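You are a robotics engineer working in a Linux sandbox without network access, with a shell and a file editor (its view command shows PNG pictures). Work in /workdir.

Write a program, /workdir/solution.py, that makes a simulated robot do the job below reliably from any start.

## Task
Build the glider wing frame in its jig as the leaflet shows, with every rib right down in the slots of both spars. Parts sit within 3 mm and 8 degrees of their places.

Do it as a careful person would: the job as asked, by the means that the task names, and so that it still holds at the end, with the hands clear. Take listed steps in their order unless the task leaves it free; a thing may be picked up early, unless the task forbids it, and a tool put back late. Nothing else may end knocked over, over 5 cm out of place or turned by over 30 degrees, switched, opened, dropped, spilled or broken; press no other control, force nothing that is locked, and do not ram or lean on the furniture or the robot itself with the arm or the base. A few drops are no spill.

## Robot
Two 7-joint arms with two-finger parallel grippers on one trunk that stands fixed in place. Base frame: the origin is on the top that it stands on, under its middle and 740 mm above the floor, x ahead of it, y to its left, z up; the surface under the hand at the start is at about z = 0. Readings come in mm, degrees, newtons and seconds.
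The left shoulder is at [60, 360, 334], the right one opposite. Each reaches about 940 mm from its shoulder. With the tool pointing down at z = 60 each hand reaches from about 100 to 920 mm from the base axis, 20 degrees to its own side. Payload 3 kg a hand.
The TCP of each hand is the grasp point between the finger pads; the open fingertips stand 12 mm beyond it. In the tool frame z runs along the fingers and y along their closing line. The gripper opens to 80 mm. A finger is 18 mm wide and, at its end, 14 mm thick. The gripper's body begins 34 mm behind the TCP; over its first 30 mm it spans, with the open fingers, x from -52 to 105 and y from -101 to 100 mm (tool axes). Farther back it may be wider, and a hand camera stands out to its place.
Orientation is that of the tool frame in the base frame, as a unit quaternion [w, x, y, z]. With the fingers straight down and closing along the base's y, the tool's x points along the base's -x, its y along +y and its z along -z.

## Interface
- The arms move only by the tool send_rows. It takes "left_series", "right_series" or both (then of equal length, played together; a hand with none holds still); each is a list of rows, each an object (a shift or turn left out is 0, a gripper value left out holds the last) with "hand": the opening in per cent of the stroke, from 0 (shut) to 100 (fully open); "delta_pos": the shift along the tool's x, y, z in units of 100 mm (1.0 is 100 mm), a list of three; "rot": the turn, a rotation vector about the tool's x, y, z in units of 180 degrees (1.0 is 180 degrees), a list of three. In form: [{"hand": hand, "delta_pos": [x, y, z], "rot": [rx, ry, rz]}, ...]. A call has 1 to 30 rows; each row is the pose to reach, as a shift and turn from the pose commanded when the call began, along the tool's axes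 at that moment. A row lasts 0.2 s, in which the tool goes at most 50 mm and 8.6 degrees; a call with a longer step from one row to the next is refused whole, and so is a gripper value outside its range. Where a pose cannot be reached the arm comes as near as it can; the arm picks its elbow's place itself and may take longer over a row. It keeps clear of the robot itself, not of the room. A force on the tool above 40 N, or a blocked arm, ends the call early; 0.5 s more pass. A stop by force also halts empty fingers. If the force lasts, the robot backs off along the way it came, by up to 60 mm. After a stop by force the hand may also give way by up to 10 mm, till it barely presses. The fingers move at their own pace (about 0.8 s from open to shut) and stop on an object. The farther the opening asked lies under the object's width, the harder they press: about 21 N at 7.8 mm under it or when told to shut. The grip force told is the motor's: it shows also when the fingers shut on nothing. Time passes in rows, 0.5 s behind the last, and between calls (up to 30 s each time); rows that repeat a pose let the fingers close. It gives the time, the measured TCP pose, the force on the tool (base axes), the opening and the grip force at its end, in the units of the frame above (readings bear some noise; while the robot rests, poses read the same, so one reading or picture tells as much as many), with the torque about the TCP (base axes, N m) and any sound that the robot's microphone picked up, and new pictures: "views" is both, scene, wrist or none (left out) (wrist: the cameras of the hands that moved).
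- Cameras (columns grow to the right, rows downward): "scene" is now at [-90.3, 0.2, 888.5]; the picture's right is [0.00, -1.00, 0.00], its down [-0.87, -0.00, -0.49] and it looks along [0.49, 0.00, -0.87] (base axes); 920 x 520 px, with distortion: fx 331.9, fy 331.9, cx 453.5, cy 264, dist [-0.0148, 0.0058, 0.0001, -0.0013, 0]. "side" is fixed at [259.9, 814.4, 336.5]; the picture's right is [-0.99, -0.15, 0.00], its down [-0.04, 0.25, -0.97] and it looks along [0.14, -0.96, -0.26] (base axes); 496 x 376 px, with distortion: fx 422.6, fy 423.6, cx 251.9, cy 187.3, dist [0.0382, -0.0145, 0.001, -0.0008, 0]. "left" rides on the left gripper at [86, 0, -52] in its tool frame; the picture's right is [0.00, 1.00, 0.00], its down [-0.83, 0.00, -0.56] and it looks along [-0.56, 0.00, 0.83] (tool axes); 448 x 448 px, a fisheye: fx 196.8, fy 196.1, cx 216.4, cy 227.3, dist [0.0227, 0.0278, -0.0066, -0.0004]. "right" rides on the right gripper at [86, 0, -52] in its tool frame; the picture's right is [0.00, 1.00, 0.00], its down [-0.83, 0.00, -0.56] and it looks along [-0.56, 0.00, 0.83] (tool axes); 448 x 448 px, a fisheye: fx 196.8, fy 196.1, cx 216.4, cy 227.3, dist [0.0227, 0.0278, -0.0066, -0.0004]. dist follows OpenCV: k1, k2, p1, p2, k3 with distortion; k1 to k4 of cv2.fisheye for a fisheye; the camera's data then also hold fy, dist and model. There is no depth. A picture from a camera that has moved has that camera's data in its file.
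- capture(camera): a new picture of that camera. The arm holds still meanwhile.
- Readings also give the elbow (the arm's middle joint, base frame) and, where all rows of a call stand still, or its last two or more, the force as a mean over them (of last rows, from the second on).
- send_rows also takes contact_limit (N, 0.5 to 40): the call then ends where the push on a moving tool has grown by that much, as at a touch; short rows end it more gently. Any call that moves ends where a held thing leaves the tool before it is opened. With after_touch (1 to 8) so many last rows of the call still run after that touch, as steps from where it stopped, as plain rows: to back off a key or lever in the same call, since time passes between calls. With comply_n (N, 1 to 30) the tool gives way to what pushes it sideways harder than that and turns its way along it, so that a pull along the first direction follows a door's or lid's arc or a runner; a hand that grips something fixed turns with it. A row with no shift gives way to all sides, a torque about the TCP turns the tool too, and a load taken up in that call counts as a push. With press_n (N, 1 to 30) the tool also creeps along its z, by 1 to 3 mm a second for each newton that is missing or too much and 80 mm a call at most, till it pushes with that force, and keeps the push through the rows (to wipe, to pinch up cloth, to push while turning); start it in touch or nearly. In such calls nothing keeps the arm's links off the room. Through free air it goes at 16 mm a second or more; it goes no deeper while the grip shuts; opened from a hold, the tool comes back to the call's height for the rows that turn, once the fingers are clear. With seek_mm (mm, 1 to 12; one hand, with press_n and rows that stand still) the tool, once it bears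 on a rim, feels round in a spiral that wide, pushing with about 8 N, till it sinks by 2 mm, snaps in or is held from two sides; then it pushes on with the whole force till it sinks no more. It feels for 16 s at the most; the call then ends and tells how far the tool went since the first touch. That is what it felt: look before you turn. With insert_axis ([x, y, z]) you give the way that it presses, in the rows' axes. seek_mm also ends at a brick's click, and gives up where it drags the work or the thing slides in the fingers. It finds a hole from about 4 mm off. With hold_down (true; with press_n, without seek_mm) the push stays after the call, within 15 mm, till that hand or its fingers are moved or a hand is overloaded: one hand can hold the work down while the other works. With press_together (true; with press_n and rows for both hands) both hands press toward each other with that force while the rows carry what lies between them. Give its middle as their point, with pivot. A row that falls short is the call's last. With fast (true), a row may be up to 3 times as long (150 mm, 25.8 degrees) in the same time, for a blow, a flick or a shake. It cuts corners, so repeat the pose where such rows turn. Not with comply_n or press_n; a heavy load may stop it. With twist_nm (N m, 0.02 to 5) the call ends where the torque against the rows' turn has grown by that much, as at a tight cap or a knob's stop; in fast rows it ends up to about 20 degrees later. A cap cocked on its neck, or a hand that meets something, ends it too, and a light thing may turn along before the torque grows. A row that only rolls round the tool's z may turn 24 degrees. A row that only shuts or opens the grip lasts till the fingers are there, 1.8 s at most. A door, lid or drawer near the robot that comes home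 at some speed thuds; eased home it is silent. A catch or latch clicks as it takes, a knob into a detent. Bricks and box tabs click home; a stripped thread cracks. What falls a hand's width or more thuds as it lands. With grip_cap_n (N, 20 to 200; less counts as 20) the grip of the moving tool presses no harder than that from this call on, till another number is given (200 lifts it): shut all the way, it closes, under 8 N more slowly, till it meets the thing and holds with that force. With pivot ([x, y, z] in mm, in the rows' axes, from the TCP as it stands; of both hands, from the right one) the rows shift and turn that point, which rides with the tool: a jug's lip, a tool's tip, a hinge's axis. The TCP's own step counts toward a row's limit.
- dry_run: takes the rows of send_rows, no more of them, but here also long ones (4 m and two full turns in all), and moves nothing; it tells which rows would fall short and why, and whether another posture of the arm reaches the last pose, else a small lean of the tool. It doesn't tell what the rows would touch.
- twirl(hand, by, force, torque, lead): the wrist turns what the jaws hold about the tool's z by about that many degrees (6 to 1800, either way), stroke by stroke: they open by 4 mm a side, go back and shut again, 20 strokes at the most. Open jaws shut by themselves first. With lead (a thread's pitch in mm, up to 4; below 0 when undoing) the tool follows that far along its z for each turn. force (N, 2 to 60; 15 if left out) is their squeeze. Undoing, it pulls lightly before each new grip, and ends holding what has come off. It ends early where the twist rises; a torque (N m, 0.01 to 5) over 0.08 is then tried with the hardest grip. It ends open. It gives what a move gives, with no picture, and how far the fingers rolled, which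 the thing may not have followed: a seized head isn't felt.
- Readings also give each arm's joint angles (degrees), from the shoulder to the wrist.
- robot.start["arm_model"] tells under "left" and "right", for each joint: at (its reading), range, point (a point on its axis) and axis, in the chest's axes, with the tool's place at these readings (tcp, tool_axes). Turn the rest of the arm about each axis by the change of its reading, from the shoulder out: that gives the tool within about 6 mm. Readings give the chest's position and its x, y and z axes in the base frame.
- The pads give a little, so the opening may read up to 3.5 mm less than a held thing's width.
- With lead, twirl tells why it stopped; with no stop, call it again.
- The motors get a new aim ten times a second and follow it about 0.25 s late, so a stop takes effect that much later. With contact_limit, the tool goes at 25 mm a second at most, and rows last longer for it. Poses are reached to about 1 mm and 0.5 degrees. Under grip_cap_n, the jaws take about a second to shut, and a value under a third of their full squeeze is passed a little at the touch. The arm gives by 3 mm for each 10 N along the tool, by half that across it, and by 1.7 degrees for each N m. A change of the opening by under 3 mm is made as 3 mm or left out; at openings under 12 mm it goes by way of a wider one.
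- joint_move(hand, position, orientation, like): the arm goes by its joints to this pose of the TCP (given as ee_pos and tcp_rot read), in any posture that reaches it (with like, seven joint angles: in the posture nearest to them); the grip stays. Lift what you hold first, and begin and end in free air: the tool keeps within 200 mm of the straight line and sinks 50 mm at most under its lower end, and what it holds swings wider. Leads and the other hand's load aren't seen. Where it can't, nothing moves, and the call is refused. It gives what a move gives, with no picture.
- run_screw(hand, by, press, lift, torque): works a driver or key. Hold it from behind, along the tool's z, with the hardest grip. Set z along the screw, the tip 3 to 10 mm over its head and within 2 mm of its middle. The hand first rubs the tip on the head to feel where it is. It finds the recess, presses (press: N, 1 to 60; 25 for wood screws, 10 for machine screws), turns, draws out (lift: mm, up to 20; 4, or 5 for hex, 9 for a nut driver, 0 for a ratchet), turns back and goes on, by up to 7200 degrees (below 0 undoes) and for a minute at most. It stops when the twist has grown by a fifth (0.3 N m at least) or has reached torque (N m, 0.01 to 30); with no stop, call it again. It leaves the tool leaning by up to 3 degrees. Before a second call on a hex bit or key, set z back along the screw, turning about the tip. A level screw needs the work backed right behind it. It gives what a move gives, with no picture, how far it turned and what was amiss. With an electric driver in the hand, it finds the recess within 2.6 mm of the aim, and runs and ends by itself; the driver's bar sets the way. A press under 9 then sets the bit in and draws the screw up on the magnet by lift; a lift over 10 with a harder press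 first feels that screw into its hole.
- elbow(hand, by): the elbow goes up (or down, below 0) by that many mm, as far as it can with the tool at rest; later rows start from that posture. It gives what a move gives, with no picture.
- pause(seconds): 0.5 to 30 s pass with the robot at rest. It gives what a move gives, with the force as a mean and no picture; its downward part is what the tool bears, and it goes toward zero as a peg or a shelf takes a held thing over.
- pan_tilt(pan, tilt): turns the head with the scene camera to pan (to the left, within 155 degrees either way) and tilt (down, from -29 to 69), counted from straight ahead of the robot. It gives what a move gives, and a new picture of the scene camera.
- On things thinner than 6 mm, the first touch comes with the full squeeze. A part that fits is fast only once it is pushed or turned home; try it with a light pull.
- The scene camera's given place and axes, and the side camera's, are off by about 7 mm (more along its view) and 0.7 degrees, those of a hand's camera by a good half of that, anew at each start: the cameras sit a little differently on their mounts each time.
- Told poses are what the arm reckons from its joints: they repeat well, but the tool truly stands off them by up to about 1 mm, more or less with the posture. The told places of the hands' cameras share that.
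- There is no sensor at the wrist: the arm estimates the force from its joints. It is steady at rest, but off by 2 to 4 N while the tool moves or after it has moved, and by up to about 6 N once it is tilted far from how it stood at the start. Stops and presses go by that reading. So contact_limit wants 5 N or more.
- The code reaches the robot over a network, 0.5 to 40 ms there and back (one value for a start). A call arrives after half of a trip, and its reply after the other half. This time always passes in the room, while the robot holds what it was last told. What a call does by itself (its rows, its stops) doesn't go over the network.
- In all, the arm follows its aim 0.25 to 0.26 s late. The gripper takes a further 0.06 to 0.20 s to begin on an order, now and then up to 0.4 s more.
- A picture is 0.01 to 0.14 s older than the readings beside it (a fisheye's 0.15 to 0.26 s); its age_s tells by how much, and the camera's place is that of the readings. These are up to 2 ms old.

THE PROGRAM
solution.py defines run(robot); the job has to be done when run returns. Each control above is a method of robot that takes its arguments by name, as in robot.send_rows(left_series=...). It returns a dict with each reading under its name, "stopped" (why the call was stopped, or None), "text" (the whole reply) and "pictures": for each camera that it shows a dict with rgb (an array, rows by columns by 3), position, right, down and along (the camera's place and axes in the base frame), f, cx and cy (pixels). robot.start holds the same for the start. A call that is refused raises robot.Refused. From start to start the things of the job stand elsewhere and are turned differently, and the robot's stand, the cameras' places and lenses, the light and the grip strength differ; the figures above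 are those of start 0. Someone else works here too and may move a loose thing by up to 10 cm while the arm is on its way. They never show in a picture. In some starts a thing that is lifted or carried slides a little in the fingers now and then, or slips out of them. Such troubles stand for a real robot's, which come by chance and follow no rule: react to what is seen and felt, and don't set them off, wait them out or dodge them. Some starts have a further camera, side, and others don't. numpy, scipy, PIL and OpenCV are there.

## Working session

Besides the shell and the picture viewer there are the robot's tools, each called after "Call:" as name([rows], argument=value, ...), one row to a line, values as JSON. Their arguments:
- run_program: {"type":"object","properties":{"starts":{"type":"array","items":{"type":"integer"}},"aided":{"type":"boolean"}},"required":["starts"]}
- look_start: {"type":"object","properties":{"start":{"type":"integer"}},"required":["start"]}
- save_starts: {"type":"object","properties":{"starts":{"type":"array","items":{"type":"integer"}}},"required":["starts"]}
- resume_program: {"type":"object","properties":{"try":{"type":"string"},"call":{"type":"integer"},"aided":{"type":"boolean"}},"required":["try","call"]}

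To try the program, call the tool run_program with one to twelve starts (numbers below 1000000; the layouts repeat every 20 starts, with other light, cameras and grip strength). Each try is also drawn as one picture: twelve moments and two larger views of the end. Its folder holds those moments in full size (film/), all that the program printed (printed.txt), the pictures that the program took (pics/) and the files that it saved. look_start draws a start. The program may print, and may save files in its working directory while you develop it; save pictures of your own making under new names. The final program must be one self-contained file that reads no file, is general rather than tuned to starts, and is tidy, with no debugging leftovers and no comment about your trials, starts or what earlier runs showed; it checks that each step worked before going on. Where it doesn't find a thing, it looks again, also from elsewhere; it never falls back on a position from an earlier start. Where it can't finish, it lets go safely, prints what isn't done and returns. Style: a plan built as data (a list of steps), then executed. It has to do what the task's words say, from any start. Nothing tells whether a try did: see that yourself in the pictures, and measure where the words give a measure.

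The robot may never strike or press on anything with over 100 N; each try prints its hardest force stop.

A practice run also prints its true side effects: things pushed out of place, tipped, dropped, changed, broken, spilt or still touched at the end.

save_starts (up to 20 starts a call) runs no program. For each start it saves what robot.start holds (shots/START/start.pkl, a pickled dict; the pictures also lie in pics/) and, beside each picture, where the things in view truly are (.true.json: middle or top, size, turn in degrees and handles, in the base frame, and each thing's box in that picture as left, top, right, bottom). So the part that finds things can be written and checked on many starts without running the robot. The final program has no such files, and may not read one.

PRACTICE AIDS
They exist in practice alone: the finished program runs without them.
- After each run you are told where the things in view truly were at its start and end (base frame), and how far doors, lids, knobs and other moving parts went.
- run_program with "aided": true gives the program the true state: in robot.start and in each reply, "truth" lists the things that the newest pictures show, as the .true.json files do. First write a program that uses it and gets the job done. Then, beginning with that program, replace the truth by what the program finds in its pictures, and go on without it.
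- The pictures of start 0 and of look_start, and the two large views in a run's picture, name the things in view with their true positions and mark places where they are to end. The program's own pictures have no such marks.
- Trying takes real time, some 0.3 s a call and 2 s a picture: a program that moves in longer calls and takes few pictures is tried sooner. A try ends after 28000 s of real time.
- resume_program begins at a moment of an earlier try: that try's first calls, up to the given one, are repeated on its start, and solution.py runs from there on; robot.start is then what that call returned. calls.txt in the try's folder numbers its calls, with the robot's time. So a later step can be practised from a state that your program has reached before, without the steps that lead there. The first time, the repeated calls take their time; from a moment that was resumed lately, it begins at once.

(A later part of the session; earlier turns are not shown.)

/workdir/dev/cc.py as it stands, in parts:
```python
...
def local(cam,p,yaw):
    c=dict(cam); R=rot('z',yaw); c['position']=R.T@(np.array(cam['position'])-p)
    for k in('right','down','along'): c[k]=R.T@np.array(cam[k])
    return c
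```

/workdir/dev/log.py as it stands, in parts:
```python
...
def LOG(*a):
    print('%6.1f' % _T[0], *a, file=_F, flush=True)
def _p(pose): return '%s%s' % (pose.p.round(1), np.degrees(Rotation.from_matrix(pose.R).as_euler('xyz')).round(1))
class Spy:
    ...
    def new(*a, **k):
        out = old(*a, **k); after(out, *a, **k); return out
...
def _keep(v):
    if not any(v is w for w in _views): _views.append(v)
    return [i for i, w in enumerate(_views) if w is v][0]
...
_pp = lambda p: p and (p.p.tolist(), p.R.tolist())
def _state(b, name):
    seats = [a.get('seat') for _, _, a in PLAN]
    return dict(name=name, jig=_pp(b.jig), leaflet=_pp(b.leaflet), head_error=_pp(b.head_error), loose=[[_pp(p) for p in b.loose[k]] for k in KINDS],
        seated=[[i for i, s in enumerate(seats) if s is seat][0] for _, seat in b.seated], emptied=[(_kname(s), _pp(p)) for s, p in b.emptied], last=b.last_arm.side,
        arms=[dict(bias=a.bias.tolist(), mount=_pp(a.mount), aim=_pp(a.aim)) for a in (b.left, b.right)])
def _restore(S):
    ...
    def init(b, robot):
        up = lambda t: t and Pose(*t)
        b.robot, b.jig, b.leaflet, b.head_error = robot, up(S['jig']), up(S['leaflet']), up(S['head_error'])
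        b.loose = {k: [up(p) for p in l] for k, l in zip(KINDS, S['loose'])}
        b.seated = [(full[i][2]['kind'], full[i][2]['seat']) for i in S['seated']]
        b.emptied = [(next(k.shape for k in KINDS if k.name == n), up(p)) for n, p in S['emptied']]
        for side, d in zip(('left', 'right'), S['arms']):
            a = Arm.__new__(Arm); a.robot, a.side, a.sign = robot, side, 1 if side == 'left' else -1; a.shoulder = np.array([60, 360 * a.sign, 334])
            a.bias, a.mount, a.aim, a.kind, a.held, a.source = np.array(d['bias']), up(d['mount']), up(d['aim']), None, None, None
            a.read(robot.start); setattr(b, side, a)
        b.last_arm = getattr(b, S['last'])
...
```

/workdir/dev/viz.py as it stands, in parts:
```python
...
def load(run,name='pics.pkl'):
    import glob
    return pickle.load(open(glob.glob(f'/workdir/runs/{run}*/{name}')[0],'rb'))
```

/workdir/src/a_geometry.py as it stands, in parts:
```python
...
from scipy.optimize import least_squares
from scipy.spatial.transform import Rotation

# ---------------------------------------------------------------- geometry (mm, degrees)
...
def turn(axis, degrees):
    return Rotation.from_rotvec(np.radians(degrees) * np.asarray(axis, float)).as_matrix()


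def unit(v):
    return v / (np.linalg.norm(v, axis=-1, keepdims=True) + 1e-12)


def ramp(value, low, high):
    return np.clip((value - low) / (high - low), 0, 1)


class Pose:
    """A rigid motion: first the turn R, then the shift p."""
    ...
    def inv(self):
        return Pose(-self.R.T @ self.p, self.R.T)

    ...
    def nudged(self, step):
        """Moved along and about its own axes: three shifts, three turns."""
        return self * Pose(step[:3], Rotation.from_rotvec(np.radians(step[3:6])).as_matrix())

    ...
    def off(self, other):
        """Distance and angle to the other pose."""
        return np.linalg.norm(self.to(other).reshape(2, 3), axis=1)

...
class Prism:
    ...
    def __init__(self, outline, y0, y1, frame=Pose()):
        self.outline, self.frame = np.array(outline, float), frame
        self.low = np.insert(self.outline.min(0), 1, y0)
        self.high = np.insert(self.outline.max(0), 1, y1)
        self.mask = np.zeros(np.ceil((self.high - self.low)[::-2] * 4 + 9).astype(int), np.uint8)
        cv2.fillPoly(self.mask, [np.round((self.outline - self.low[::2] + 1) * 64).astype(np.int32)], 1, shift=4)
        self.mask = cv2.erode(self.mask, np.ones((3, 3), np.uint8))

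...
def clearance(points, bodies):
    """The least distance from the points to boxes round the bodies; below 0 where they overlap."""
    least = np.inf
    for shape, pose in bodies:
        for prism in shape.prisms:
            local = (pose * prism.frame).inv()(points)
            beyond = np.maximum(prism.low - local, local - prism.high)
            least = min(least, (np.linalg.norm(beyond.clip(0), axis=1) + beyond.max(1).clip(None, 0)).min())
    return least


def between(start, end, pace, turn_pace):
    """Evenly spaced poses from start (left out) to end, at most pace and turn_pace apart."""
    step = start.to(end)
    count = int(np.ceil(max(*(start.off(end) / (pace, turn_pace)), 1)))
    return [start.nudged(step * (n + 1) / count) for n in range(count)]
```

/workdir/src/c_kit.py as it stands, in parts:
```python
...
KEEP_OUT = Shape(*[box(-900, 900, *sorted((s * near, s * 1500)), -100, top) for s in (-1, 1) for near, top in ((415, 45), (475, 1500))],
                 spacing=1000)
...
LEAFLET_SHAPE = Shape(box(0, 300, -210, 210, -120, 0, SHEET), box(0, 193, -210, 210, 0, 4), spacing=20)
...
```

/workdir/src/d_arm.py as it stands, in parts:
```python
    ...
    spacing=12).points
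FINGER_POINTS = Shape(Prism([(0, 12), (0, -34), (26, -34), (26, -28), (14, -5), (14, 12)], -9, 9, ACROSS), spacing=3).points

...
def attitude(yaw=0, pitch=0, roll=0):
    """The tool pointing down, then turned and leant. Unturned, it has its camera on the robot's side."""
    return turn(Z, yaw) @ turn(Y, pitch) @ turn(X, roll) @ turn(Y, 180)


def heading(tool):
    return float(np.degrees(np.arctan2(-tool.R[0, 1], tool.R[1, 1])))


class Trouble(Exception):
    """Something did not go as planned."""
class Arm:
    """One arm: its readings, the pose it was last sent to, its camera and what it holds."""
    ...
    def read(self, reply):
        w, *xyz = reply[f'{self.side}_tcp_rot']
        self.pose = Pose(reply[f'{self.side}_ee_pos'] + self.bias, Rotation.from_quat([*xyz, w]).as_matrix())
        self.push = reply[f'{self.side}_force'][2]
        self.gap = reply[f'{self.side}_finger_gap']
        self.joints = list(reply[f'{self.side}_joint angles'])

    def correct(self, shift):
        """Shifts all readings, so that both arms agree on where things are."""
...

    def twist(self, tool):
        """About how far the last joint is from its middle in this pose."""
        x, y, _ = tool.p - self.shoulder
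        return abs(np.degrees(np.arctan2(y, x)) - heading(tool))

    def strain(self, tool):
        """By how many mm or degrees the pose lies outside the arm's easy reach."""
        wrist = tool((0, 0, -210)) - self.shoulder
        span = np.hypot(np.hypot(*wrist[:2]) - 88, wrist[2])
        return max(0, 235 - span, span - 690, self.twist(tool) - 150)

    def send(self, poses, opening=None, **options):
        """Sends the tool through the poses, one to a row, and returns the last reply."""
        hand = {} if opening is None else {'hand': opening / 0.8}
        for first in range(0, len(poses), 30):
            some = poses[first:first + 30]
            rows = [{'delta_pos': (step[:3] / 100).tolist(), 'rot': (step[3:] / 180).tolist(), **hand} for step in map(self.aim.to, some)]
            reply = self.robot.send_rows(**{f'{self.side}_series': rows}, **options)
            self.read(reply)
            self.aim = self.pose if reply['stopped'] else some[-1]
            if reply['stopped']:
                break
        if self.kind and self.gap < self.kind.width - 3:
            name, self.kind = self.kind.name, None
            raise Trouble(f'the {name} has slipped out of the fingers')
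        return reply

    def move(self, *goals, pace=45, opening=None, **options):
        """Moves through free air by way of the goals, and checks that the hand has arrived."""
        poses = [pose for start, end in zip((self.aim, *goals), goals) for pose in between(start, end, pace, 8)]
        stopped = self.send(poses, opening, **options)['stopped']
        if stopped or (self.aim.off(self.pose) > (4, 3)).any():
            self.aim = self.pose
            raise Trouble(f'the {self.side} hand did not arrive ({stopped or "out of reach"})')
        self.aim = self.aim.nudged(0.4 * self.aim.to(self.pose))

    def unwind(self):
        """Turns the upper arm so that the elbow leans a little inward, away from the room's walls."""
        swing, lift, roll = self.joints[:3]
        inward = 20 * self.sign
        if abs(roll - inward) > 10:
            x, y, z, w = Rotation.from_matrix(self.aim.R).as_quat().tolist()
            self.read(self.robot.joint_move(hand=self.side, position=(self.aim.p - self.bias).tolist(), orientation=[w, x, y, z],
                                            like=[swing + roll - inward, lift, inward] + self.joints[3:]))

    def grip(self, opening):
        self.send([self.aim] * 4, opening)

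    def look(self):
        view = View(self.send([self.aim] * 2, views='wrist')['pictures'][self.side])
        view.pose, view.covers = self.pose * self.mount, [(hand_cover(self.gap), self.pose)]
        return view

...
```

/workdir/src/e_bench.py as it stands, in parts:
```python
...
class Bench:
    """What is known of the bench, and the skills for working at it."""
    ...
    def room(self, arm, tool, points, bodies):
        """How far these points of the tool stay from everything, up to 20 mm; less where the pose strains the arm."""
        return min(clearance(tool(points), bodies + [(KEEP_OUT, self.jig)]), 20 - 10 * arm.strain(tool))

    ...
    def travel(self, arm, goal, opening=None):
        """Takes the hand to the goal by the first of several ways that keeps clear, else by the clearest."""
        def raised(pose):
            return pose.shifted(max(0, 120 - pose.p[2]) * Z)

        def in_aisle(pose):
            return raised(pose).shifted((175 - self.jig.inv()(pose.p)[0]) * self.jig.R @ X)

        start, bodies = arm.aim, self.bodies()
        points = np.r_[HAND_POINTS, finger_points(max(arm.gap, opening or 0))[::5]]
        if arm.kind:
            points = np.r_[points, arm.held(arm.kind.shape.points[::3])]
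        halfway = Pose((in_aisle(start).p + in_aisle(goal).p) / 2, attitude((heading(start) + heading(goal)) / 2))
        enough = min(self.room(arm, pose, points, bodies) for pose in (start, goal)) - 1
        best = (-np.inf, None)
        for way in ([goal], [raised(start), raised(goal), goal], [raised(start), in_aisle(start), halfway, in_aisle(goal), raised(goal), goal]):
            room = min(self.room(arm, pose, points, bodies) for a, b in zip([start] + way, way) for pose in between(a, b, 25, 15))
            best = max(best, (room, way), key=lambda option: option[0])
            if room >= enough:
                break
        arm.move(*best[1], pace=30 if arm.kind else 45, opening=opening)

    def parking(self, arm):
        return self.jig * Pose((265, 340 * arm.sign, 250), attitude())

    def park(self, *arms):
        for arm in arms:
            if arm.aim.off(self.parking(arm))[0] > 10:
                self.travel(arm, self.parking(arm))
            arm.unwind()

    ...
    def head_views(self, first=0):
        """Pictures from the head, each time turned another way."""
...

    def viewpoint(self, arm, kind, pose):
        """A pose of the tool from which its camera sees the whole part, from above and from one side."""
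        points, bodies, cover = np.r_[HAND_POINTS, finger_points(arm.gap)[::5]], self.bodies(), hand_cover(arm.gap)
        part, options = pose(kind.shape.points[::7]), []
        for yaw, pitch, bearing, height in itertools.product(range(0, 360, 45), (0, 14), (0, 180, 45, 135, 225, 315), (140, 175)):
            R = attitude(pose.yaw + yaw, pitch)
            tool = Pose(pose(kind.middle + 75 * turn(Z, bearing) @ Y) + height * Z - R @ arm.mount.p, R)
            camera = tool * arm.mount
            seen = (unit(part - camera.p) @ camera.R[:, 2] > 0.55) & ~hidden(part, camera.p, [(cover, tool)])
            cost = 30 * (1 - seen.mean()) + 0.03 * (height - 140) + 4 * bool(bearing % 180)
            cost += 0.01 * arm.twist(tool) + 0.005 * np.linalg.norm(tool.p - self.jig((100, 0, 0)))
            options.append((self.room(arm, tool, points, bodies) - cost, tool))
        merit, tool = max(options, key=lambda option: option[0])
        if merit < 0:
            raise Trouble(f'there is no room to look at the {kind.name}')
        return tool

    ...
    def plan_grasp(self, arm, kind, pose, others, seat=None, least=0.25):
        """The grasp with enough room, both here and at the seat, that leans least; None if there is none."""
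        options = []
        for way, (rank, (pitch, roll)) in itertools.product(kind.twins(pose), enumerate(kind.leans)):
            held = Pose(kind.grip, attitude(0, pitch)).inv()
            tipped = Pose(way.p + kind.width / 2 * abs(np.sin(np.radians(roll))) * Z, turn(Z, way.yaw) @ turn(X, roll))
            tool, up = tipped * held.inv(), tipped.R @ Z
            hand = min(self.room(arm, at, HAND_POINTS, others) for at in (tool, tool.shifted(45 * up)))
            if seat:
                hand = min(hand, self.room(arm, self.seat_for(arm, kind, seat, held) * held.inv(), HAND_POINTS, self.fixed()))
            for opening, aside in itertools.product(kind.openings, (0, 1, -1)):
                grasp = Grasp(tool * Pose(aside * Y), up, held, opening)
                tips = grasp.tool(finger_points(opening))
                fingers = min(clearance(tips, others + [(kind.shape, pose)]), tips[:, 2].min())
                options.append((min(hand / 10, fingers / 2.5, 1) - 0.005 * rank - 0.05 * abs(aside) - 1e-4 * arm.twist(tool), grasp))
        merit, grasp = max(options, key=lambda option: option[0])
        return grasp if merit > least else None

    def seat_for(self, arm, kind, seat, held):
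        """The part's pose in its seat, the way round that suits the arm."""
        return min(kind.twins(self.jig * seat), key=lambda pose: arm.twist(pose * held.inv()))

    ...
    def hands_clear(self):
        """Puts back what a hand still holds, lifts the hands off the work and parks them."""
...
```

```bash
cd /workdir && for d in runs/045* runs/046*; do echo "$d $(cat $d/printed.txt | cut -c1-200)"; done; for s in 22 24 26; do grep -n "left the\|slid\|slip \|TROUBLE\|STEP\|!! moved" runs/043_start$s/log.txt | cut -c1-170 | sed -n 9,18p; echo; done
```

```text
runs/045_start22 Traceback (most recent call last):
  File "<frozen runpy>", line 203, in _run_module_as_main
  File "<frozen runpy>", line 88, in _run_code
  File "solution.py", line 1289, in run
    arm.move(tool.shifted(100 * Z), tool.shifted(45 * Z), opening=20); arm.move(tool, pace=12); arm.grip(0)
                                                                       ~~~~~~~~^^^^^^^^^^^^^^^
  File "solution.py", line 664, in move
    raise Trouble(f'the {self.side} hand did not arrive ({stopped or "out of reach"})')
<run_path>.Trouble: the left hand did not arrive (stopped in row 4 (left hand): the force on the tool passed its limit at 86 N (the readings are from after the stop); the commanded pose is now the mea
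runs/045_start24 10 lifts; #3: -1 -0 T -70(26,70) | DROP | #10: -0 T -45(6,16) | DROP
runs/045_start26 Traceback (most recent call last):
  File "<frozen runpy>", line 203, in _run_module_as_main
  File "<frozen runpy>", line 88, in _run_code
  File "solution.py", line 1289, in run
    arm.move(tool.shifted(100 * Z), tool.shifted(45 * Z), opening=20); arm.move(tool, pace=12); arm.grip(0)
                                                                       ~~~~~~~~^^^^^^^^^^^^^^^
  File "solution.py", line 664, in move
    raise Trouble(f'the {self.side} hand did not arrive ({stopped or "out of reach"})')
<run_path>.Trouble: the left hand did not arrive (stopped in row 4 (left hand): the force on the tool passed its limit at 137 N (the readings are from after the stop); the commanded pose is now the me
runs/045_start28 10 lifts; #3: -12 -12 -19(0,3) -19(0,3) -18
runs/045_start29 10 lifts; #2: -12(-0,3) -13(-0,3) -13(-0,4) -13(-0,4) -14(-1,4)
runs/045_start30 10 lifts; #7: -0 0 -0 -0 T -64(-15,90) | DROP
runs/045_start31 Traceback (most recent call last):
  File "<frozen runpy>", line 203, in _run_module_as_main
  File "<frozen runpy>", line 88, in _run_code
  File "solution.py", line 1289, in run
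    arm.move(tool.shifted(100 * Z), tool.shifted(45 * Z), opening=20); arm.move(tool, pace=12); arm.grip(0)
                                                                       ~~~~~~~~^^^^^^^^^^^^^^^
  File "solution.py", line 664, in move
    raise Trouble(f'the {self.side} hand did not arrive ({stopped or "out of reach"})')
<run_path>.Trouble: the left hand did not arrive (stopped in row 3 (left hand): the force on the tool passed its limit at 53 N (the readings are from after the stop); the commanded pose is now the mea
runs/045_start32 10 lifts; #2: -14 -14 -15 -14 -15 | #6: -12 T -44(5,0) | DROP
runs/045_start33 10 lifts; 
runs/045_start34 Traceback (most recent call last):
  File "<frozen runpy>", line 203, in _run_module_as_main
  File "<frozen runpy>", line 88, in _run_code
  File "solution.py", line 1289, in run
    arm.move(tool.shifted(100 * Z), tool.shifted(45 * Z), opening=20); arm.move(tool, pace=12); arm.grip(0)
                                                                       ~~~~~~~~^^^^^^^^^^^^^^^
  File "solution.py", line 664, in move
    raise Trouble(f'the {self.side} hand did not arrive ({stopped or "out of reach"})')
<run_path>.Trouble: the left hand did not arrive (stopped in row 4 (left hand): the force on the tool passed its limit at 109 N (the readings are from after the stop); the commanded pose is now the me
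runs/045_start35 Traceback (most recent call last):
  File "<frozen runpy>", line 203, in _run_module_as_main
  File "<frozen runpy>", line 88, in _run_code
  File "solution.py", line 1301, in run
    arm.move(home.shifted(20 * Z), pace=15); arm.send(between(arm.aim, home, 4, 8), contact_limit=10); arm.grip(20); arm.move(home.shifted(50 * Z))
    ~~~~~~~~^^^^^^^^^^^^^^^^^^^^^^^^^^^^^^^
  File "solution.py", line 664, in move
    raise Trouble(f'the {self.side} hand did not arrive ({stopped or "out of reach"})')
<run_path>.Trouble: the left hand did not arrive (stopped in row 3 (left hand): the held thing left the tool; the commanded pose is now the measured one)
runs/045_start36 Traceback (most recent call last):
  File "<frozen runpy>", line 203, in _run_module_as_main
  File "<frozen runpy>", line 88, in _run_code
  File "solution.py", line 1289, in run
    arm.move(tool.shifted(100 * Z), tool.shifted(45 * Z), opening=20); arm.move(tool, pace=12); arm.grip(0)
                                                                       ~~~~~~~~^^^^^^^^^^^^^^^
  File "solution.py", line 664, in move
    raise Trouble(f'the {self.side} hand did not arrive ({stopped or "out of reach"})')
<run_path>.Trouble: the left hand did not arrive (stopped in row 4 (left hand): the force on the tool passed its limit at 84 N (the readings are from after the stop); the commanded pose is now the mea
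runs/046_start0 10 lifts; 
runs/046_start19 10 lifts; 
runs/046_start23 10 lifts; 
runs/046_start25 10 lifts; 
runs/046_start27 10 lifts; 
runs/046_start8 7 lifts; #7: -0 T -45(4,1) | DROP
25:  50.1 STEP rear spar into the jig call 26 cpu 8
34:  71.9   took rear spar gap 4.5 slip [-0.17  0.    0.76  0.   -0.05  0.  ] call 35
40:  90.9 STEP main spar into the jig call 50 cpu 12
49: 110.8   took main spar gap 4.5 slip [-0.56  0.   -0.19  0.   -0.09  0.  ] call 60
55: 131.1 STEP right orange rib into both spars call 76 cpu 17
69: 152.9   took orange rib gap 5.8 slip [ 0.23  0.   -0.22  0.   -0.01  0.  ] call 86
76: 187.7    !! moved main spar [256.0, -105.0, 19.0] -90.0 -> [255.0, -105.0, 19.0] -90.0 0
80: 216.9 STEP left orange rib into both spars call 140 cpu 22
94: 240.5   took orange rib gap 5.8 slip [ 0.22  0.   -0.54  0.   -0.01  0.  ] call 151
101: 277.8    !! moved main spar [255.0, -105.0, 19.0] -90.0 -> [256.0, -105.0, 19.0] -90.0 7

25:  53.5 STEP rear spar into the jig call 27 cpu 8
34:  74.0   took rear spar gap 4.5 slip [ 0.23  0.    0.46  0.   -0.02  0.  ] call 36
40:  93.6 STEP main spar into the jig call 51 cpu 12
49: 115.2   took main spar gap 4.4 slip [-0.58  0.   -0.29  0.    0.01  0.  ] call 61
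50: 116.5    !! moved main spar [501.0, -54.0, 61.0] -90.0 -> [421.0, -52.0, 3.0] -90.0 93
51: 116.5    ## call 62 stopped in row 4 (left hand): the held thing left the tool; the commanded pose is now the measured one ['stopped in row 4 (left hand): the held th
52: 116.5 TROUBLE the main spar has slipped out of the fingers
59: 122.7 STEP main spar into the jig call 65 cpu 18
80: 160.9    !! moved leaflet [645.0, -64.0, 133.0] -88.0 -> [648.0, -64.0, 135.0] -88.0 1
82: 160.9 TROUBLE the right hand did not arrive (out of reach)

25:  53.0 STEP rear spar into the jig call 27 cpu 8
34:  74.5   took rear spar gap 4.4 slip [0.32 0.   0.23 0.   0.05 0.  ] call 36
40:  95.2 STEP main spar into the jig call 52 cpu 12
49: 117.5    !! moved main spar [513.0, -55.0, 34.0] -90.0 -> [541.0, -55.0, 11.0] -89.0 128
50: 117.5    ## call 62 stopped in row 3 (left hand): the held thing left the tool; the commanded pose is now the measured one ['stopped in row 3 (left hand): the held th
51: 117.5 TROUBLE the main spar has slipped out of the fingers
52: 119.5    !! moved main spar [541.0, -55.0, 11.0] -89.0 -> [546.0, -54.0, 3.0] -90.0 90
59: 123.7 STEP main spar into the jig call 65 cpu 19
100: 183.0 TROUBLE no main spar is to be found
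107: 195.1 STEP main spar into the jig call 87 cpu 49
```

```bash
cd /workdir && python - <<'E'
import re
def sub(f, a, b, n=1):
    s=open(f).read(); assert s.count(a)>=1, (f,a); assert n==0 or s.count(a)==n, (f,a,s.count(a)); open(f,'w').write(s.replace(a,b))
A,B,C,D,E_='src/a_geometry.py','src/b_vision.py','src/c_kit.py','src/d_arm.py','src/e_bench.py'
sub(A,"from scipy.spatial.transform import Rotation\n","from scipy.spatial import ConvexHull\nfrom scipy.spatial.transform import Rotation\nfrom scipy.stats import qmc\n")
sub(A,"""        self.mask = np.zeros(np.ceil""","""        self.hull = ConvexHull(self.outline).equations
        self.mask = np.zeros(np.ceil""")
sub(A,'''    """The least distance from the points to boxes round the bodies; below 0 where they overlap."""''','''    """About the least distance from the points to the hulls of the bodies' prisms; below 0 where they overlap."""''')
sub(A,"""            least = min(least, (np.linalg.norm(beyond.clip(0), axis=1) + beyond.max(1).clip(None, 0)).min())
""","""            to_box = np.linalg.norm(beyond.clip(0), axis=1) + beyond.max(1).clip(None, 0)
            if to_box.min() < least:
                least = min(least, np.maximum(to_box, (local[:, ::2] @ prism.hull[:, :2].T + prism.hull[:, 2]).max(1)).min())
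""")
sub(A,'''    return [start.nudged(step * (n + 1) / count) for n in range(count)]
''','''    return [start.nudged(step * (n + 1) / count) for n in range(count)]


def path(start, goals, pace, turn_pace):
    return [pose for a, b in zip((start, *goals), goals) for pose in between(a, b, pace, turn_pace)]
''')
sub(D,'''        self.joints = list(reply[f'{self.side}_joint angles'])
''','''        self.joints = list(reply[f'{self.side}_joint angles'])
        self.elbow_out = self.sign * (reply[f'{self.side}_elbow'][1] - self.shoulder[1])
''')
s=open(D).read()
i,j=s.index("    def twist(self"),s.index("    def send(self")
s=s[:i]+'''    def twist(self, tool):
        """About the last joint's angle in this pose."""
        x, y, _ = tool.p - self.shoulder
        return (self.sign * (heading(tool) - np.degrees(np.arctan2(y, x))) + 225) % 360 - 225

    def wrist(self, tool):
        flange, axis = tool((0, 0, -210)), tool.R[:, 2]
        return flange + 88 * unit(np.cross(axis, np.cross(self.shoulder - flange, axis)))

    def strain(self, tool):
        """By how many mm or degrees the pose lies outside the arm's easy reach, in which the upper arm hardly leans back."""
        reach, twist = self.wrist(tool) - self.shoulder, self.twist(tool)
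        span = np.linalg.norm(reach)
        back = np.degrees(np.arcsin(reach[2] / span) + np.arccos(np.clip((span**2 - 47600) / (653 * span), -1, 1))) - 75
        return max(0, 235 - span, span - 690, back - 14, twist - 115, -195 - twist)

'''+s[j:]
s=s.replace('''        poses = [pose for start, end in zip((self.aim, *goals), goals) for pose in between(start, end, pace, 8)]
        stopped = self.send(poses, opening, **options)['stopped']''','''        stopped = self.send(path(self.aim, goals, pace, 8), opening, **options)['stopped']''')
i,j=s.index("    def unwind(self"),s.index("    def grip(self")
s=s[:i]+'''    def cruise(self, goals, pace, opening):
        """Moves a long way in stages, between which it keeps the elbow from swinging out."""
        poses = path(self.aim, goals, 0.9 * pace, 7.2)
        while poses:
            if self.elbow_out > 22:
                self.unwind(20 if self.joints[1] > 5 else 0)
            count = max(3, int((45 - self.elbow_out) / 6))
            self.move(*poses[:count], pace=pace, opening=opening)
            poses = poses[count:]

    def unwind(self, lean):
        """Turns the upper arm so that the elbow leans this far inward, away from the room's walls, when the arm reaches out."""
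        swing, lift, roll = self.joints[:3]
        inward = lean * self.sign
        if abs(roll - inward) > 10:
            x, y, z, w = Rotation.from_matrix(self.aim.R).as_quat().tolist()
            self.read(self.robot.joint_move(hand=self.side, position=(self.aim.p - self.bias).tolist(), orientation=[w, x, y, z],
                                            like=[swing + roll - inward, lift, inward] + self.joints[3:]))

'''+s[j:]
open(D,'w').write(s)
sub(E_,"        return min(clearance(tool(points), bodies + [(KEEP_OUT, self.jig)]), 20 - 10 * arm.strain(tool))",
"""        wrist = clearance([arm.wrist(tool)], [(LEAFLET_SHAPE, self.leaflet)]) - WRIST_RADIUS
        return min(clearance(tool(points), bodies + [(KEEP_OUT, self.jig)]), wrist, 20 - 10 * arm.strain(tool))""")
sub(D,"FINGER_POINTS = ","WRIST_RADIUS = 140\nFINGER_POINTS = ")
sub(E_,"""        halfway = Pose((in_aisle(start).p + in_aisle(goal).p) / 2, attitude((heading(start) + heading(goal)) / 2))
""","""        halfway = Pose((in_aisle(start).p + in_aisle(goal).p) / 2, attitude())
        halfway.R = attitude(arm.sign * ((arm.twist(start) + arm.twist(goal)) / 2 - arm.twist(halfway)))
""")
sub(E_,"for a, b in zip([start] + way, way) for pose in between(a, b, 25, 15))","for pose in path(start, way, 25, 15))")
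sub(E_,"        arm.move(*best[1], pace=30 if arm.kind else 45, opening=opening)","        arm.cruise(best[1], 32 if arm.kind else 48, opening)")
sub(E_,"            arm.unwind()","            arm.unwind(20)")
sub(E_,"0.01 * arm.twist(tool)","0.01 * abs(arm.twist(tool))")
sub(E_,"1e-4 * arm.twist(tool)","1e-4 * abs(arm.twist(tool))")
sub(E_,"key=lambda pose: arm.twist(pose * held.inv()))","key=lambda pose: abs(arm.twist(pose * held.inv())))")
sub(E_,'''    def viewpoint(self, arm, kind, pose):
        """A pose of the tool from which its camera sees the whole part, from above and from one side."""''','''    def viewpoint(self, arm, kind, pose, views=()):
        """A pose of the tool from which its camera sees the whole part, from above and from one side: another side than in the views."""''')
sub(E_,"(0, 180, 45, 135, 225, 315), (140, 175))","range(0, 360, 45), (140, 175))")
sub(E_,"""            cost = 30 * (1 - seen.mean()) + 0.03 * (height - 140) + 4 * bool(bearing % 180)
""","""            cost = 30 * (1 - seen.mean()) + 0.03 * (height - 140) + 4 * min(bearing % 180, -bearing % 180) / 45
            cost += sum(8 * (1 - ramp(abs((camera.p - view.pose.p) @ pose.R @ Y), 0, 100)) for view in views)
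""")
sub('dev/log.py',"a.read(robot.start)","a.read(robot.start)")
E
python - <<'E'
import numpy as np
print(392.8**2-326.6**2, 2*326.6)
E
cat > dev/o_data.py <<'E'

import random
_D = []
def _truth(b, kind, near):
    nm = 'wing rib' if 'rib' in kind.name else kind.name
    return [dict(t) for t in b.robot.last if t['name'] == nm]
_see = Spy.see
def _see2(s, r): s.last = r.get('truth') or []; _see(s, r)
Spy.see = _see2
_send = Arm.send; _count = [None]
def _send2(arm, poses, opening=None, **k):
    if arm.kind and _count[0] is not None:
        if len(poses) >= _count[0]:
            n, _count[0] = _count[0], None
            kind, arm.kind = arm.kind, None
            rows = [{'delta_pos': (s[:3] / 100).tolist(), 'rot': (s[3:] / 180).tolist(), **({'hand': (kind.width + 8) / .8} if i >= n - 1 else {})} for i, s in enumerate(map(arm.aim.to, (poses + poses[-1:] * 3)[:min(n + 2, 30)]))]
            arm.read(arm.robot.send_rows(**{arm.side + '_series': rows}, **k)); arm.aim = arm.pose
            raise Trouble('dropped on purpose')
        _count[0] -= len(poses)
    return _send(arm, poses, opening, **k)
Arm.send = _send2
def _dropping(name):
    old = getattr(Bench, name)
    def f(b, kind, seat, **k):
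        rnd = random.Random(repr(b.jig.p) + kind.name + repr(seat.p))
        if sum(1 for _ in b.seated) < int(b.jig.p[0] * 1e4) % 5 * 2: return old(b, kind, seat, **k)
        _count[0] = rnd.choice([2, 3, 4, 5, 6, 7, 8, 9, 10, 11, 12, 13, 14, 15, 16, 18])
        try: old(b, kind, seat, **k)
        except Trouble as e:
            arm = max((b.left, b.right), key=lambda a: a.aim.off(b.parking(a))[0])
            if 'purpose' not in str(e) and 'slipped' not in str(e): b.hands_clear(); return
            near = arm.pose * arm.held; near.p[2] = 10; near.R = turn(Z, near.yaw)
            b.hands_clear(); head = next(b.head_views()); T = _truth(b, kind, near)
            if not T: return
            t = min(T, key=lambda t: np.linalg.norm(np.array(t['centre'][:2]) - near(kind.middle)[:2]))
            true = Pose(R=turn(Z, t['yaw'] + (90 if 'rib' in kind.name else 0))); true.p = np.array(t['centre']) - true.R @ kind.middle
            b.loose[kind] = [p for p in b.loose[kind] if np.linalg.norm(p.p - (arm.source.tool * arm.source.held).p) > 20]
            vs = []
            for at in (near, true):
                arm = b.right if b.jig.inv()(at(kind.middle))[1] < -150 else b.left; b.park(b.left if arm is b.right else b.right); new = []
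                for _ in range(2):
                    try: b.travel(arm, b.viewpoint(arm, kind, at, new), 10); new.append(arm.look())
                    except Trouble: pass
                vs += new
            LOG('DATA', kind.name, _p(near), t, len(vs))
            _D.append(dict(kind=kind.name, near=_pp(near), truth=t, views=[_keep(v) for v in vs], head=_keep(head), state=_state(b, '')))
            pickle.dump(_D, open('data.pkl', 'wb')); b.hands_clear()
        finally: _count[0] = None
    setattr(Bench, name, f)
_dropping('slot_in')
_lay = Bench.lay; _dropping('lay'); _lay2 = Bench.lay
Bench.lay_tube = lambda b, kind, seat, clear: _lay2(b, kind, seat, clear=clear)
Bench.press_ribs = lambda b: None
_slot = Bench.slot_in
def _slot2(b, kind, seat):
    if len(b.seated) >= 2 or True: _slot(b, kind, seat)
Bench.slot_in = _slot2
E
python dev/mk.py log.py o_data.py; python -c "
import pickle,glob
S=pickle.load(open(sorted(glob.glob('/workdir/shots/*/start.pkl'))[0],'rb')); print([k for k in S])
import json; print(open(glob.glob('/workdir/shots/0/pics/*scene.true.json')[0]).read()[:1500])"
```

```text
47624.279999999984 653.2
1466 lines
['stopped', 'text', 't', 'left_ee_pos', 'left_tcp_rot', 'left_force', 'left_wrist_torque', 'left_finger_gap', 'left_gripper_force', 'left_joint angles', 'left_elbow', 'right_ee_pos', 'right_tcp_rot', 'right_force', 'right_wrist_torque', 'right_finger_gap', 'right_gripper_force', 'right_joint angles', 'right_elbow', 'chest position', 'chest axes', 'head pan, tilt', 'pictures', 'arm_model']
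{"time_s": 0.0, "things": [{"name": "main spar", "centre": [521.0, -55.0, 20.0], "size": [340.0, 5.0, 20.0], "yaw": -90.0, "tilt": 0, "foot_top_z": [10.0, 30.0], "box": [414, 230, 521, 235]}, {"name": "rear spar", "centre": [485.0, -55.0, 17.0], "size": [340.0, 5.0, 14.0], "yaw": -90.0, "tilt": 0, "foot_top_z": [10.0, 24.0], "box": [414, 241, 522, 245]}, {"name": "wing rib", "centre": [367.0, 290.0, 22.0], "size": [6.0, 160.0, 27.0], "yaw": -90.0, "tilt": 0, "foot_top_z": [8.0, 35.0], "box": [347, 254, 358, 301]}, {"name": "wing rib", "centre": [375.0, 245.0, 24.0], "size": [6.0, 200.0, 31.0], "yaw": -90.0, "tilt": 0, "foot_top_z": [8.0, 39.0], "box": [363, 247, 374, 305]}, {"name": "wing rib", "centre": [371.0, 200.0, 23.0], "size": [6.0, 180.0, 29.0], "yaw": -90.0, "tilt": 0, "foot_top_z": [8.0, 37.0], "box": [378, 251, 388, 304]}, {"name": "wing rib", "centre": [371.0, -310.0, 23.0], "size": [6.0, 180.0, 29.0], "yaw": -90.0, "tilt": 0, "foot_top_z": [8.0, 37.0], "box": [547, 250, 560, 303]}, {"name": "wing rib", "centre": [367.0, -355.0, 22.0], "size": [6.0, 160.0, 27.0], "yaw": -90.0, "tilt": 0, "foot_top_z": [8.0, 35.0], "box": [562, 254, 575, 301]}, {"name": "wing rib", "centre": [375.0, -400.0, 24.0], "size": [6.0, 200.0, 31.0], "yaw": -90.0, "tilt": 0, "foot_top_z": [8.0, 39.0], "box": [575, 247, 591, 304]}, {"name": "carbon tube", "centre": [449.0, -55.0, 14.0], "size": [340.0, 8.0, 8.0], "yaw": -90.0, "tilt": 0, "foot_top_z": [10.0, 18.0], "box": [413, 252, 523, 255
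```

Call:
run_program(starts=[2,5,7,9,13,16], aided=true)

```text
start 2: the program ran to its end; ended at 533 s after 271 calls; force stops 0; side effects: none; picture: runs/048_start2/film.png
truly, at the start (base frame, mm): main spar middle [521.0, -105.0, 20.0], turned -90.0 degrees; rear spar middle [485.0, -105.0, 17.0], turned -90.0 degrees; wing rib middle [367.0, 240.0, 22.0], turned -90.0 degrees; wing rib middle [375.0, 195.0, 24.0], turned -90.0 degrees; wing rib middle [371.0, 150.0, 23.0], turned -90.0 degrees; wing rib middle [371.0, -360.0, 23.0], turned -90.0 degrees; wing rib middle [367.0, -405.0, 22.0], turned -90.0 degrees; wing rib middle [375.0, -450.0, 24.0], turned -90.0 degrees; carbon tube middle [449.0, -105.0, 14.0], turned -90.0 degrees; servo saddle middle [582.0, -460.0, 20.0], turned -132.0 degrees; leaflet middle [644.0, -97.0, 133.0], turned -91.0 degrees; balsa carton middle [500.0, 370.0, 30.0], turned 0.0 degrees; film carton middle [500.0, -580.0, 30.0], turned -180.0 degrees
truly, at the end (base frame, mm): main spar middle [517.0, -106.0, 18.0], turned -95.0 degrees; rear spar middle [425.0, -105.0, 3.0], turned -90.0 degrees; wing rib middle [367.0, 240.0, 22.0], turned -90.0 degrees; wing rib middle [375.0, 219.0, 13.0], turned 88.0 degrees; wing rib middle [374.0, 174.0, 13.0], turned 87.0 degrees; wing rib middle [338.0, -162.0, 12.0], turned -61.0 degrees; wing rib middle [334.0, -127.0, 12.0], turned -125.0 degrees; wing rib middle [376.0, -450.0, 24.0], turned -90.0 degrees; carbon tube middle [449.0, -105.0, 14.0], turned -90.0 degrees; servo saddle middle [405.0, -233.0, 29.0], turned -107.0 degrees; film carton middle [500.0, -580.0, 30.0], turned -180.0 degrees; balsa carton middle [500.0, 370.0, 30.0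], turned 0.0 degrees; leaflet middle [644.0, -97.0, 133.0], turned -91.0 degrees; clip-in motor middle [524.0, 616.0, 35.0], turned -90.0 degrees
The wing frame is built.

start 5: the program ran to its end; ended at 782 s after 498 calls; force stops 0; side effects: none; picture: runs/048_start5/film.png
truly, at the start (base frame, mm): main spar middle [521.0, -55.0, 20.0], turned -90.0 degrees; rear spar middle [485.0, -55.0, 17.0], turned -90.0 degrees; wing rib middle [367.0, 290.0, 22.0], turned -90.0 degrees; wing rib middle [375.0, 245.0, 24.0], turned -90.0 degrees; wing rib middle [371.0, 200.0, 23.0], turned -90.0 degrees; wing rib middle [371.0, -310.0, 23.0], turned -90.0 degrees; wing rib middle [367.0, -355.0, 22.0], turned -90.0 degrees; wing rib middle [375.0, -400.0, 24.0], turned -90.0 degrees; carbon tube middle [449.0, -55.0, 14.0], turned -90.0 degrees; servo saddle middle [674.0, -343.0, 20.0], turned -62.0 degrees; leaflet middle [642.0, -67.0, 133.0], turned -89.0 degrees; balsa carton middle [500.0, 420.0, 30.0], turned 0.0 degrees; film carton middle [500.0, -530.0, 30.0], turned -180.0 degrees
truly, at the end (base frame, mm): main spar middle [255.0, -55.0, 19.0], turned -90.0 degrees; rear spar middle [317.0, -55.0, 16.0], turned -90.0 degrees; wing rib middle [368.0, 290.0, 22.0], turned -90.0 degrees; wing rib middle [295.0, -85.0, 25.0], turned -90.0 degrees; wing rib middle [290.0, -146.0, 27.0], turned -90.0 degrees; wing rib middle [291.0, 34.0, 24.0], turned -90.0 degrees; wing rib middle [362.0, -266.0, 14.0], turned -91.0 degrees; wing rib middle [295.0, -25.0, 26.0], turned -90.0 degrees; carbon tube middle [449.0, -55.0, 14.0], turned -90.0 degrees; servo saddle middle [674.0, -343.0, 20.0], turned -62.0 degrees; film carton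 middle [500.0, -530.0, 30.0], turned -180.0 degrees; balsa carton middle [500.0, 420.0, 30.0], turned 0.0 degrees; leaflet middle [642.0, -67.0, 133.0], turned -89.0 degrees; clip-in motor middle [524.0, 666.0, 35.0], turned -90.0 degrees
The wing frame is built.

start 7: the program ran to its end; ended at 610 s after 368 calls; force stops 0; side effects: none; picture: runs/048_start7/film.png
truly, at the start (base frame, mm): main spar middle [521.0, -55.0, 20.0], turned -90.0 degrees; rear spar middle [485.0, -55.0, 17.0], turned -90.0 degrees; wing rib middle [367.0, 290.0, 22.0], turned -90.0 degrees; wing rib middle [375.0, 245.0, 24.0], turned -90.0 degrees; wing rib middle [371.0, 200.0, 23.0], turned -90.0 degrees; wing rib middle [371.0, -310.0, 23.0], turned -90.0 degrees; wing rib middle [367.0, -355.0, 22.0], turned -90.0 degrees; wing rib middle [375.0, -400.0, 24.0], turned -90.0 degrees; carbon tube middle [449.0, -55.0, 14.0], turned -90.0 degrees; servo saddle middle [548.0, -330.0, 20.0], turned 124.0 degrees; balsa carton middle [500.0, 420.0, 30.0], turned 0.0 degrees; leaflet middle [639.0, -59.0, 133.0], turned -89.0 degrees; film carton middle [500.0, -530.0, 30.0], turned -180.0 degrees
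truly, at the end (base frame, mm): main spar middle [255.0, -55.0, 19.0], turned -90.0 degrees; rear spar middle [317.0, -55.0, 16.0], turned -90.0 degrees; wing rib middle [374.0, 149.0, 8.0], turned -90.0 degrees; wing rib middle [295.0, -85.0, 25.0], turned -90.0 degrees; wing rib middle [373.0, 200.0, 23.0], turned -90.0 degrees; wing rib middle [353.0, -125.0, 33.0], turned -94.0 degrees; wing rib middle [365.0, -286.0, 14.0], turned -90.0 degrees; wing rib middle [295.0, -26.0, 25.0], turned -90.0 degrees; carbon tube middle [449.0, -55.0, 14.0], turned -90.0 degrees; servo saddle middle [523.0, -330.0, 20.0], turned 93.0 degrees; balsa carton middle [500.0, 420.0, 30.0], turned 0.0 degrees; film carton middle [500.0, -530.0, 30.0], turned -180.0 degrees; leaflet middle [639.0, -59.0, 133.0], turned -89.0 degrees; clip-in motor middle [524.0, 666.0, 35.0], turned -90.0 degrees
The wing frame is built.

start 9: the program ran to its end; ended at 521 s after 273 calls; force stops 0; side effects: none; picture: runs/048_start9/film.png
truly, at the start (base frame, mm): main spar middle [521.0, -55.0, 20.0], turned -90.0 degrees; rear spar middle [485.0, -55.0, 17.0], turned -90.0 degrees; wing rib middle [367.0, 290.0, 22.0], turned -90.0 degrees; wing rib middle [375.0, 245.0, 24.0], turned -90.0 degrees; wing rib middle [371.0, 200.0, 23.0], turned -90.0 degrees; wing rib middle [371.0, -310.0, 23.0], turned -90.0 degrees; wing rib middle [367.0, -355.0, 22.0], turned -90.0 degrees; wing rib middle [375.0, -400.0, 24.0], turned -90.0 degrees; carbon tube middle [449.0, -55.0, 14.0], turned -90.0 degrees; servo saddle middle [610.0, -389.0, 20.0], turned -179.0 degrees; leaflet middle [647.0, -55.0, 133.0], turned -90.0 degrees; film carton middle [500.0, -530.0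, 30.0], turned -180.0 degrees; balsa carton middle [500.0, 420.0, 30.0], turned 0.0 degrees
truly, at the end (base frame, mm): main spar middle [517.0, -55.0, 20.0], turned -90.0 degrees; rear spar middle [317.0, -55.0, 16.0], turned -90.0 degrees; wing rib middle [370.0, 293.0, 22.0], turned -90.0 degrees; wing rib middle [375.0, 245.0, 24.0], turned -90.0 degrees; wing rib middle [371.0, 200.0, 23.0], turned -90.0 degrees; wing rib middle [371.0, -310.0, 23.0], turned -90.0 degrees; wing rib middle [368.0, -355.0, 22.0], turned -90.0 degrees; wing rib middle [374.0, -400.0, 24.0], turned -90.0 degrees; carbon tube middle [449.0, -56.0, 14.0], turned -90.0 degrees; servo saddle middle [611.0, -389.0, 20.0], turned -178.0 degrees; balsa carton middle [500.0, 420.0, 30.0], turned 0.0 degrees; film carton middle [500.0, -530.0, 30.0], turned -180.0 degrees; leaflet middle [647.0, -55.0, 133.0], turned -90.0 degrees; clip-in motor middle [524.0, 666.0, 35.0], turned -90.0 degrees
The wing frame is built.

start 13: the program ran to its end; ended at 711 s after 461 calls; force stops 0; side effects: none; picture: runs/048_start13/film.png
truly, at the start (base frame, mm): main spar middle [521.0, -55.0, 20.0], turned -90.0 degrees; rear spar middle [485.0, -55.0, 17.0], turned -90.0 degrees; wing rib middle [367.0, 290.0, 22.0], turned -90.0 degrees; wing rib middle [375.0, 245.0, 24.0], turned -90.0 degrees; wing rib middle [371.0, 200.0, 23.0], turned -90.0 degrees; wing rib middle [371.0, -310.0, 23.0], turned -90.0 degrees; wing rib middle [367.0, -355.0, 22.0], turned -90.0 degrees; wing rib middle [375.0, -400.0, 24.0], turned -90.0 degrees; carbon tube middle [449.0, -55.0, 14.0], turned -90.0 degrees; servo saddle middle [632.0, -327.0, 20.0], turned 85.0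 degrees; leaflet middle [647.0, -55.0, 133.0], turned -90.0 degrees; balsa carton middle [500.0, 420.0, 30.0], turned 0.0 degrees; film carton middle [500.0, -530.0, 30.0], turned -180.0 degrees
truly, at the end (base frame, mm): main spar middle [255.0, -55.0, 19.0], turned -90.0 degrees; rear spar middle [317.0, -55.0, 16.0], turned -90.0 degrees; wing rib middle [370.0, 290.0, 22.0], turned -90.0 degrees; wing rib middle [295.0, -85.0, 25.0], turned -90.0 degrees; wing rib middle [291.0, -145.0, 24.0], turned -90.0 degrees; wing rib middle [291.0, 34.0, 24.0], turned -90.0 degrees; wing rib middle [351.0, -56.0, 21.0], turned 180.0 degrees; wing rib middle [295.0, -25.0, 25.0], turned -90.0 degrees; carbon tube middle [449.0, -53.0, 14.0], turned -90.0 degrees; servo saddle middle [628.0, -321.0, 20.0], turned 97.0 degrees; film carton middle [500.0, -530.0, 30.0], turned -180.0 degrees; balsa carton middle [500.0, 420.0, 30.0], turned 0.0 degrees; leaflet middle [647.0, -55.0, 133.0], turned -90.0 degrees; clip-in motor middle [524.0, 666.0, 35.0], turned -90.0 degrees
The wing frame is built.

start 16: the program ran to its end; ended at 700 s after 454 calls; force stops 0; side effects: none; picture: runs/048_start16/film.png
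truly, at the start (base frame, mm): main spar middle [521.0, -55.0, 20.0], turned -90.0 degrees; rear spar middle [485.0, -55.0, 17.0], turned -90.0 degrees; wing rib middle [367.0, 290.0, 22.0], turned -90.0 degrees; wing rib middle [375.0, 245.0, 24.0], turned -90.0 degrees; wing rib middle [371.0, 200.0, 23.0], turned -90.0 degrees; wing rib middle [371.0, -310.0, 23.0], turned -90.0 degrees; wing rib middle [367.0, -355.0, 22.0], turned -90.0 degrees; wing rib middle [375.0, -400.0, 24.0], turned -90.0 degrees; carbon tube middle [449.0, -55.0, 14.0], turned -90.0 degrees; servo saddle middle [446.0, -261.0, 20.0], turned 1.0 degrees; leaflet middle [647.0, -55.0, 133.0], turned -90.0 degrees; balsa carton middle [500.0, 420.0, 30.0], turned 0.0 degrees; film carton middle [500.0, -530.0, 30.0], turned 180.0 degrees
truly, at the end (base frame, mm): main spar middle [255.0, -56.0, 19.0], turned -90.0 degrees; rear spar middle [317.0, -56.0, 16.0], turned -90.0 degrees; wing rib middle [366.0, 226.0, 22.0], turned -90.0 degrees; wing rib middle [295.0, -86.0, 25.0], turned -90.0 degrees; wing rib middle [291.0, -146.0, 24.0], turned -90.0 degrees; wing rib middle [291.0, 34.0, 24.0], turned -90.0 degrees; wing rib middle [376.0, -355.0, 22.0], turned -90.0 degrees; wing rib middle [295.0, -26.0, 25.0], turned -90.0 degrees; carbon tube middle [277.0, -54.0, 33.0], turned -90.0 degrees; servo saddle middle [443.0, -261.0, 20.0], turned 1.0 degrees; film carton middle [500.0, -530.0, 30.0], turned 180.0 degrees; balsa carton middle [500.0, 420.0, 30.0], turned 0.0 degrees; leaflet middle [647.0, -55.0, 133.0], turned -90.0 degrees; clip-in motor middle [525.0, 666.0, 35.0], turned -90.0 degrees
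The wing frame is built.
```

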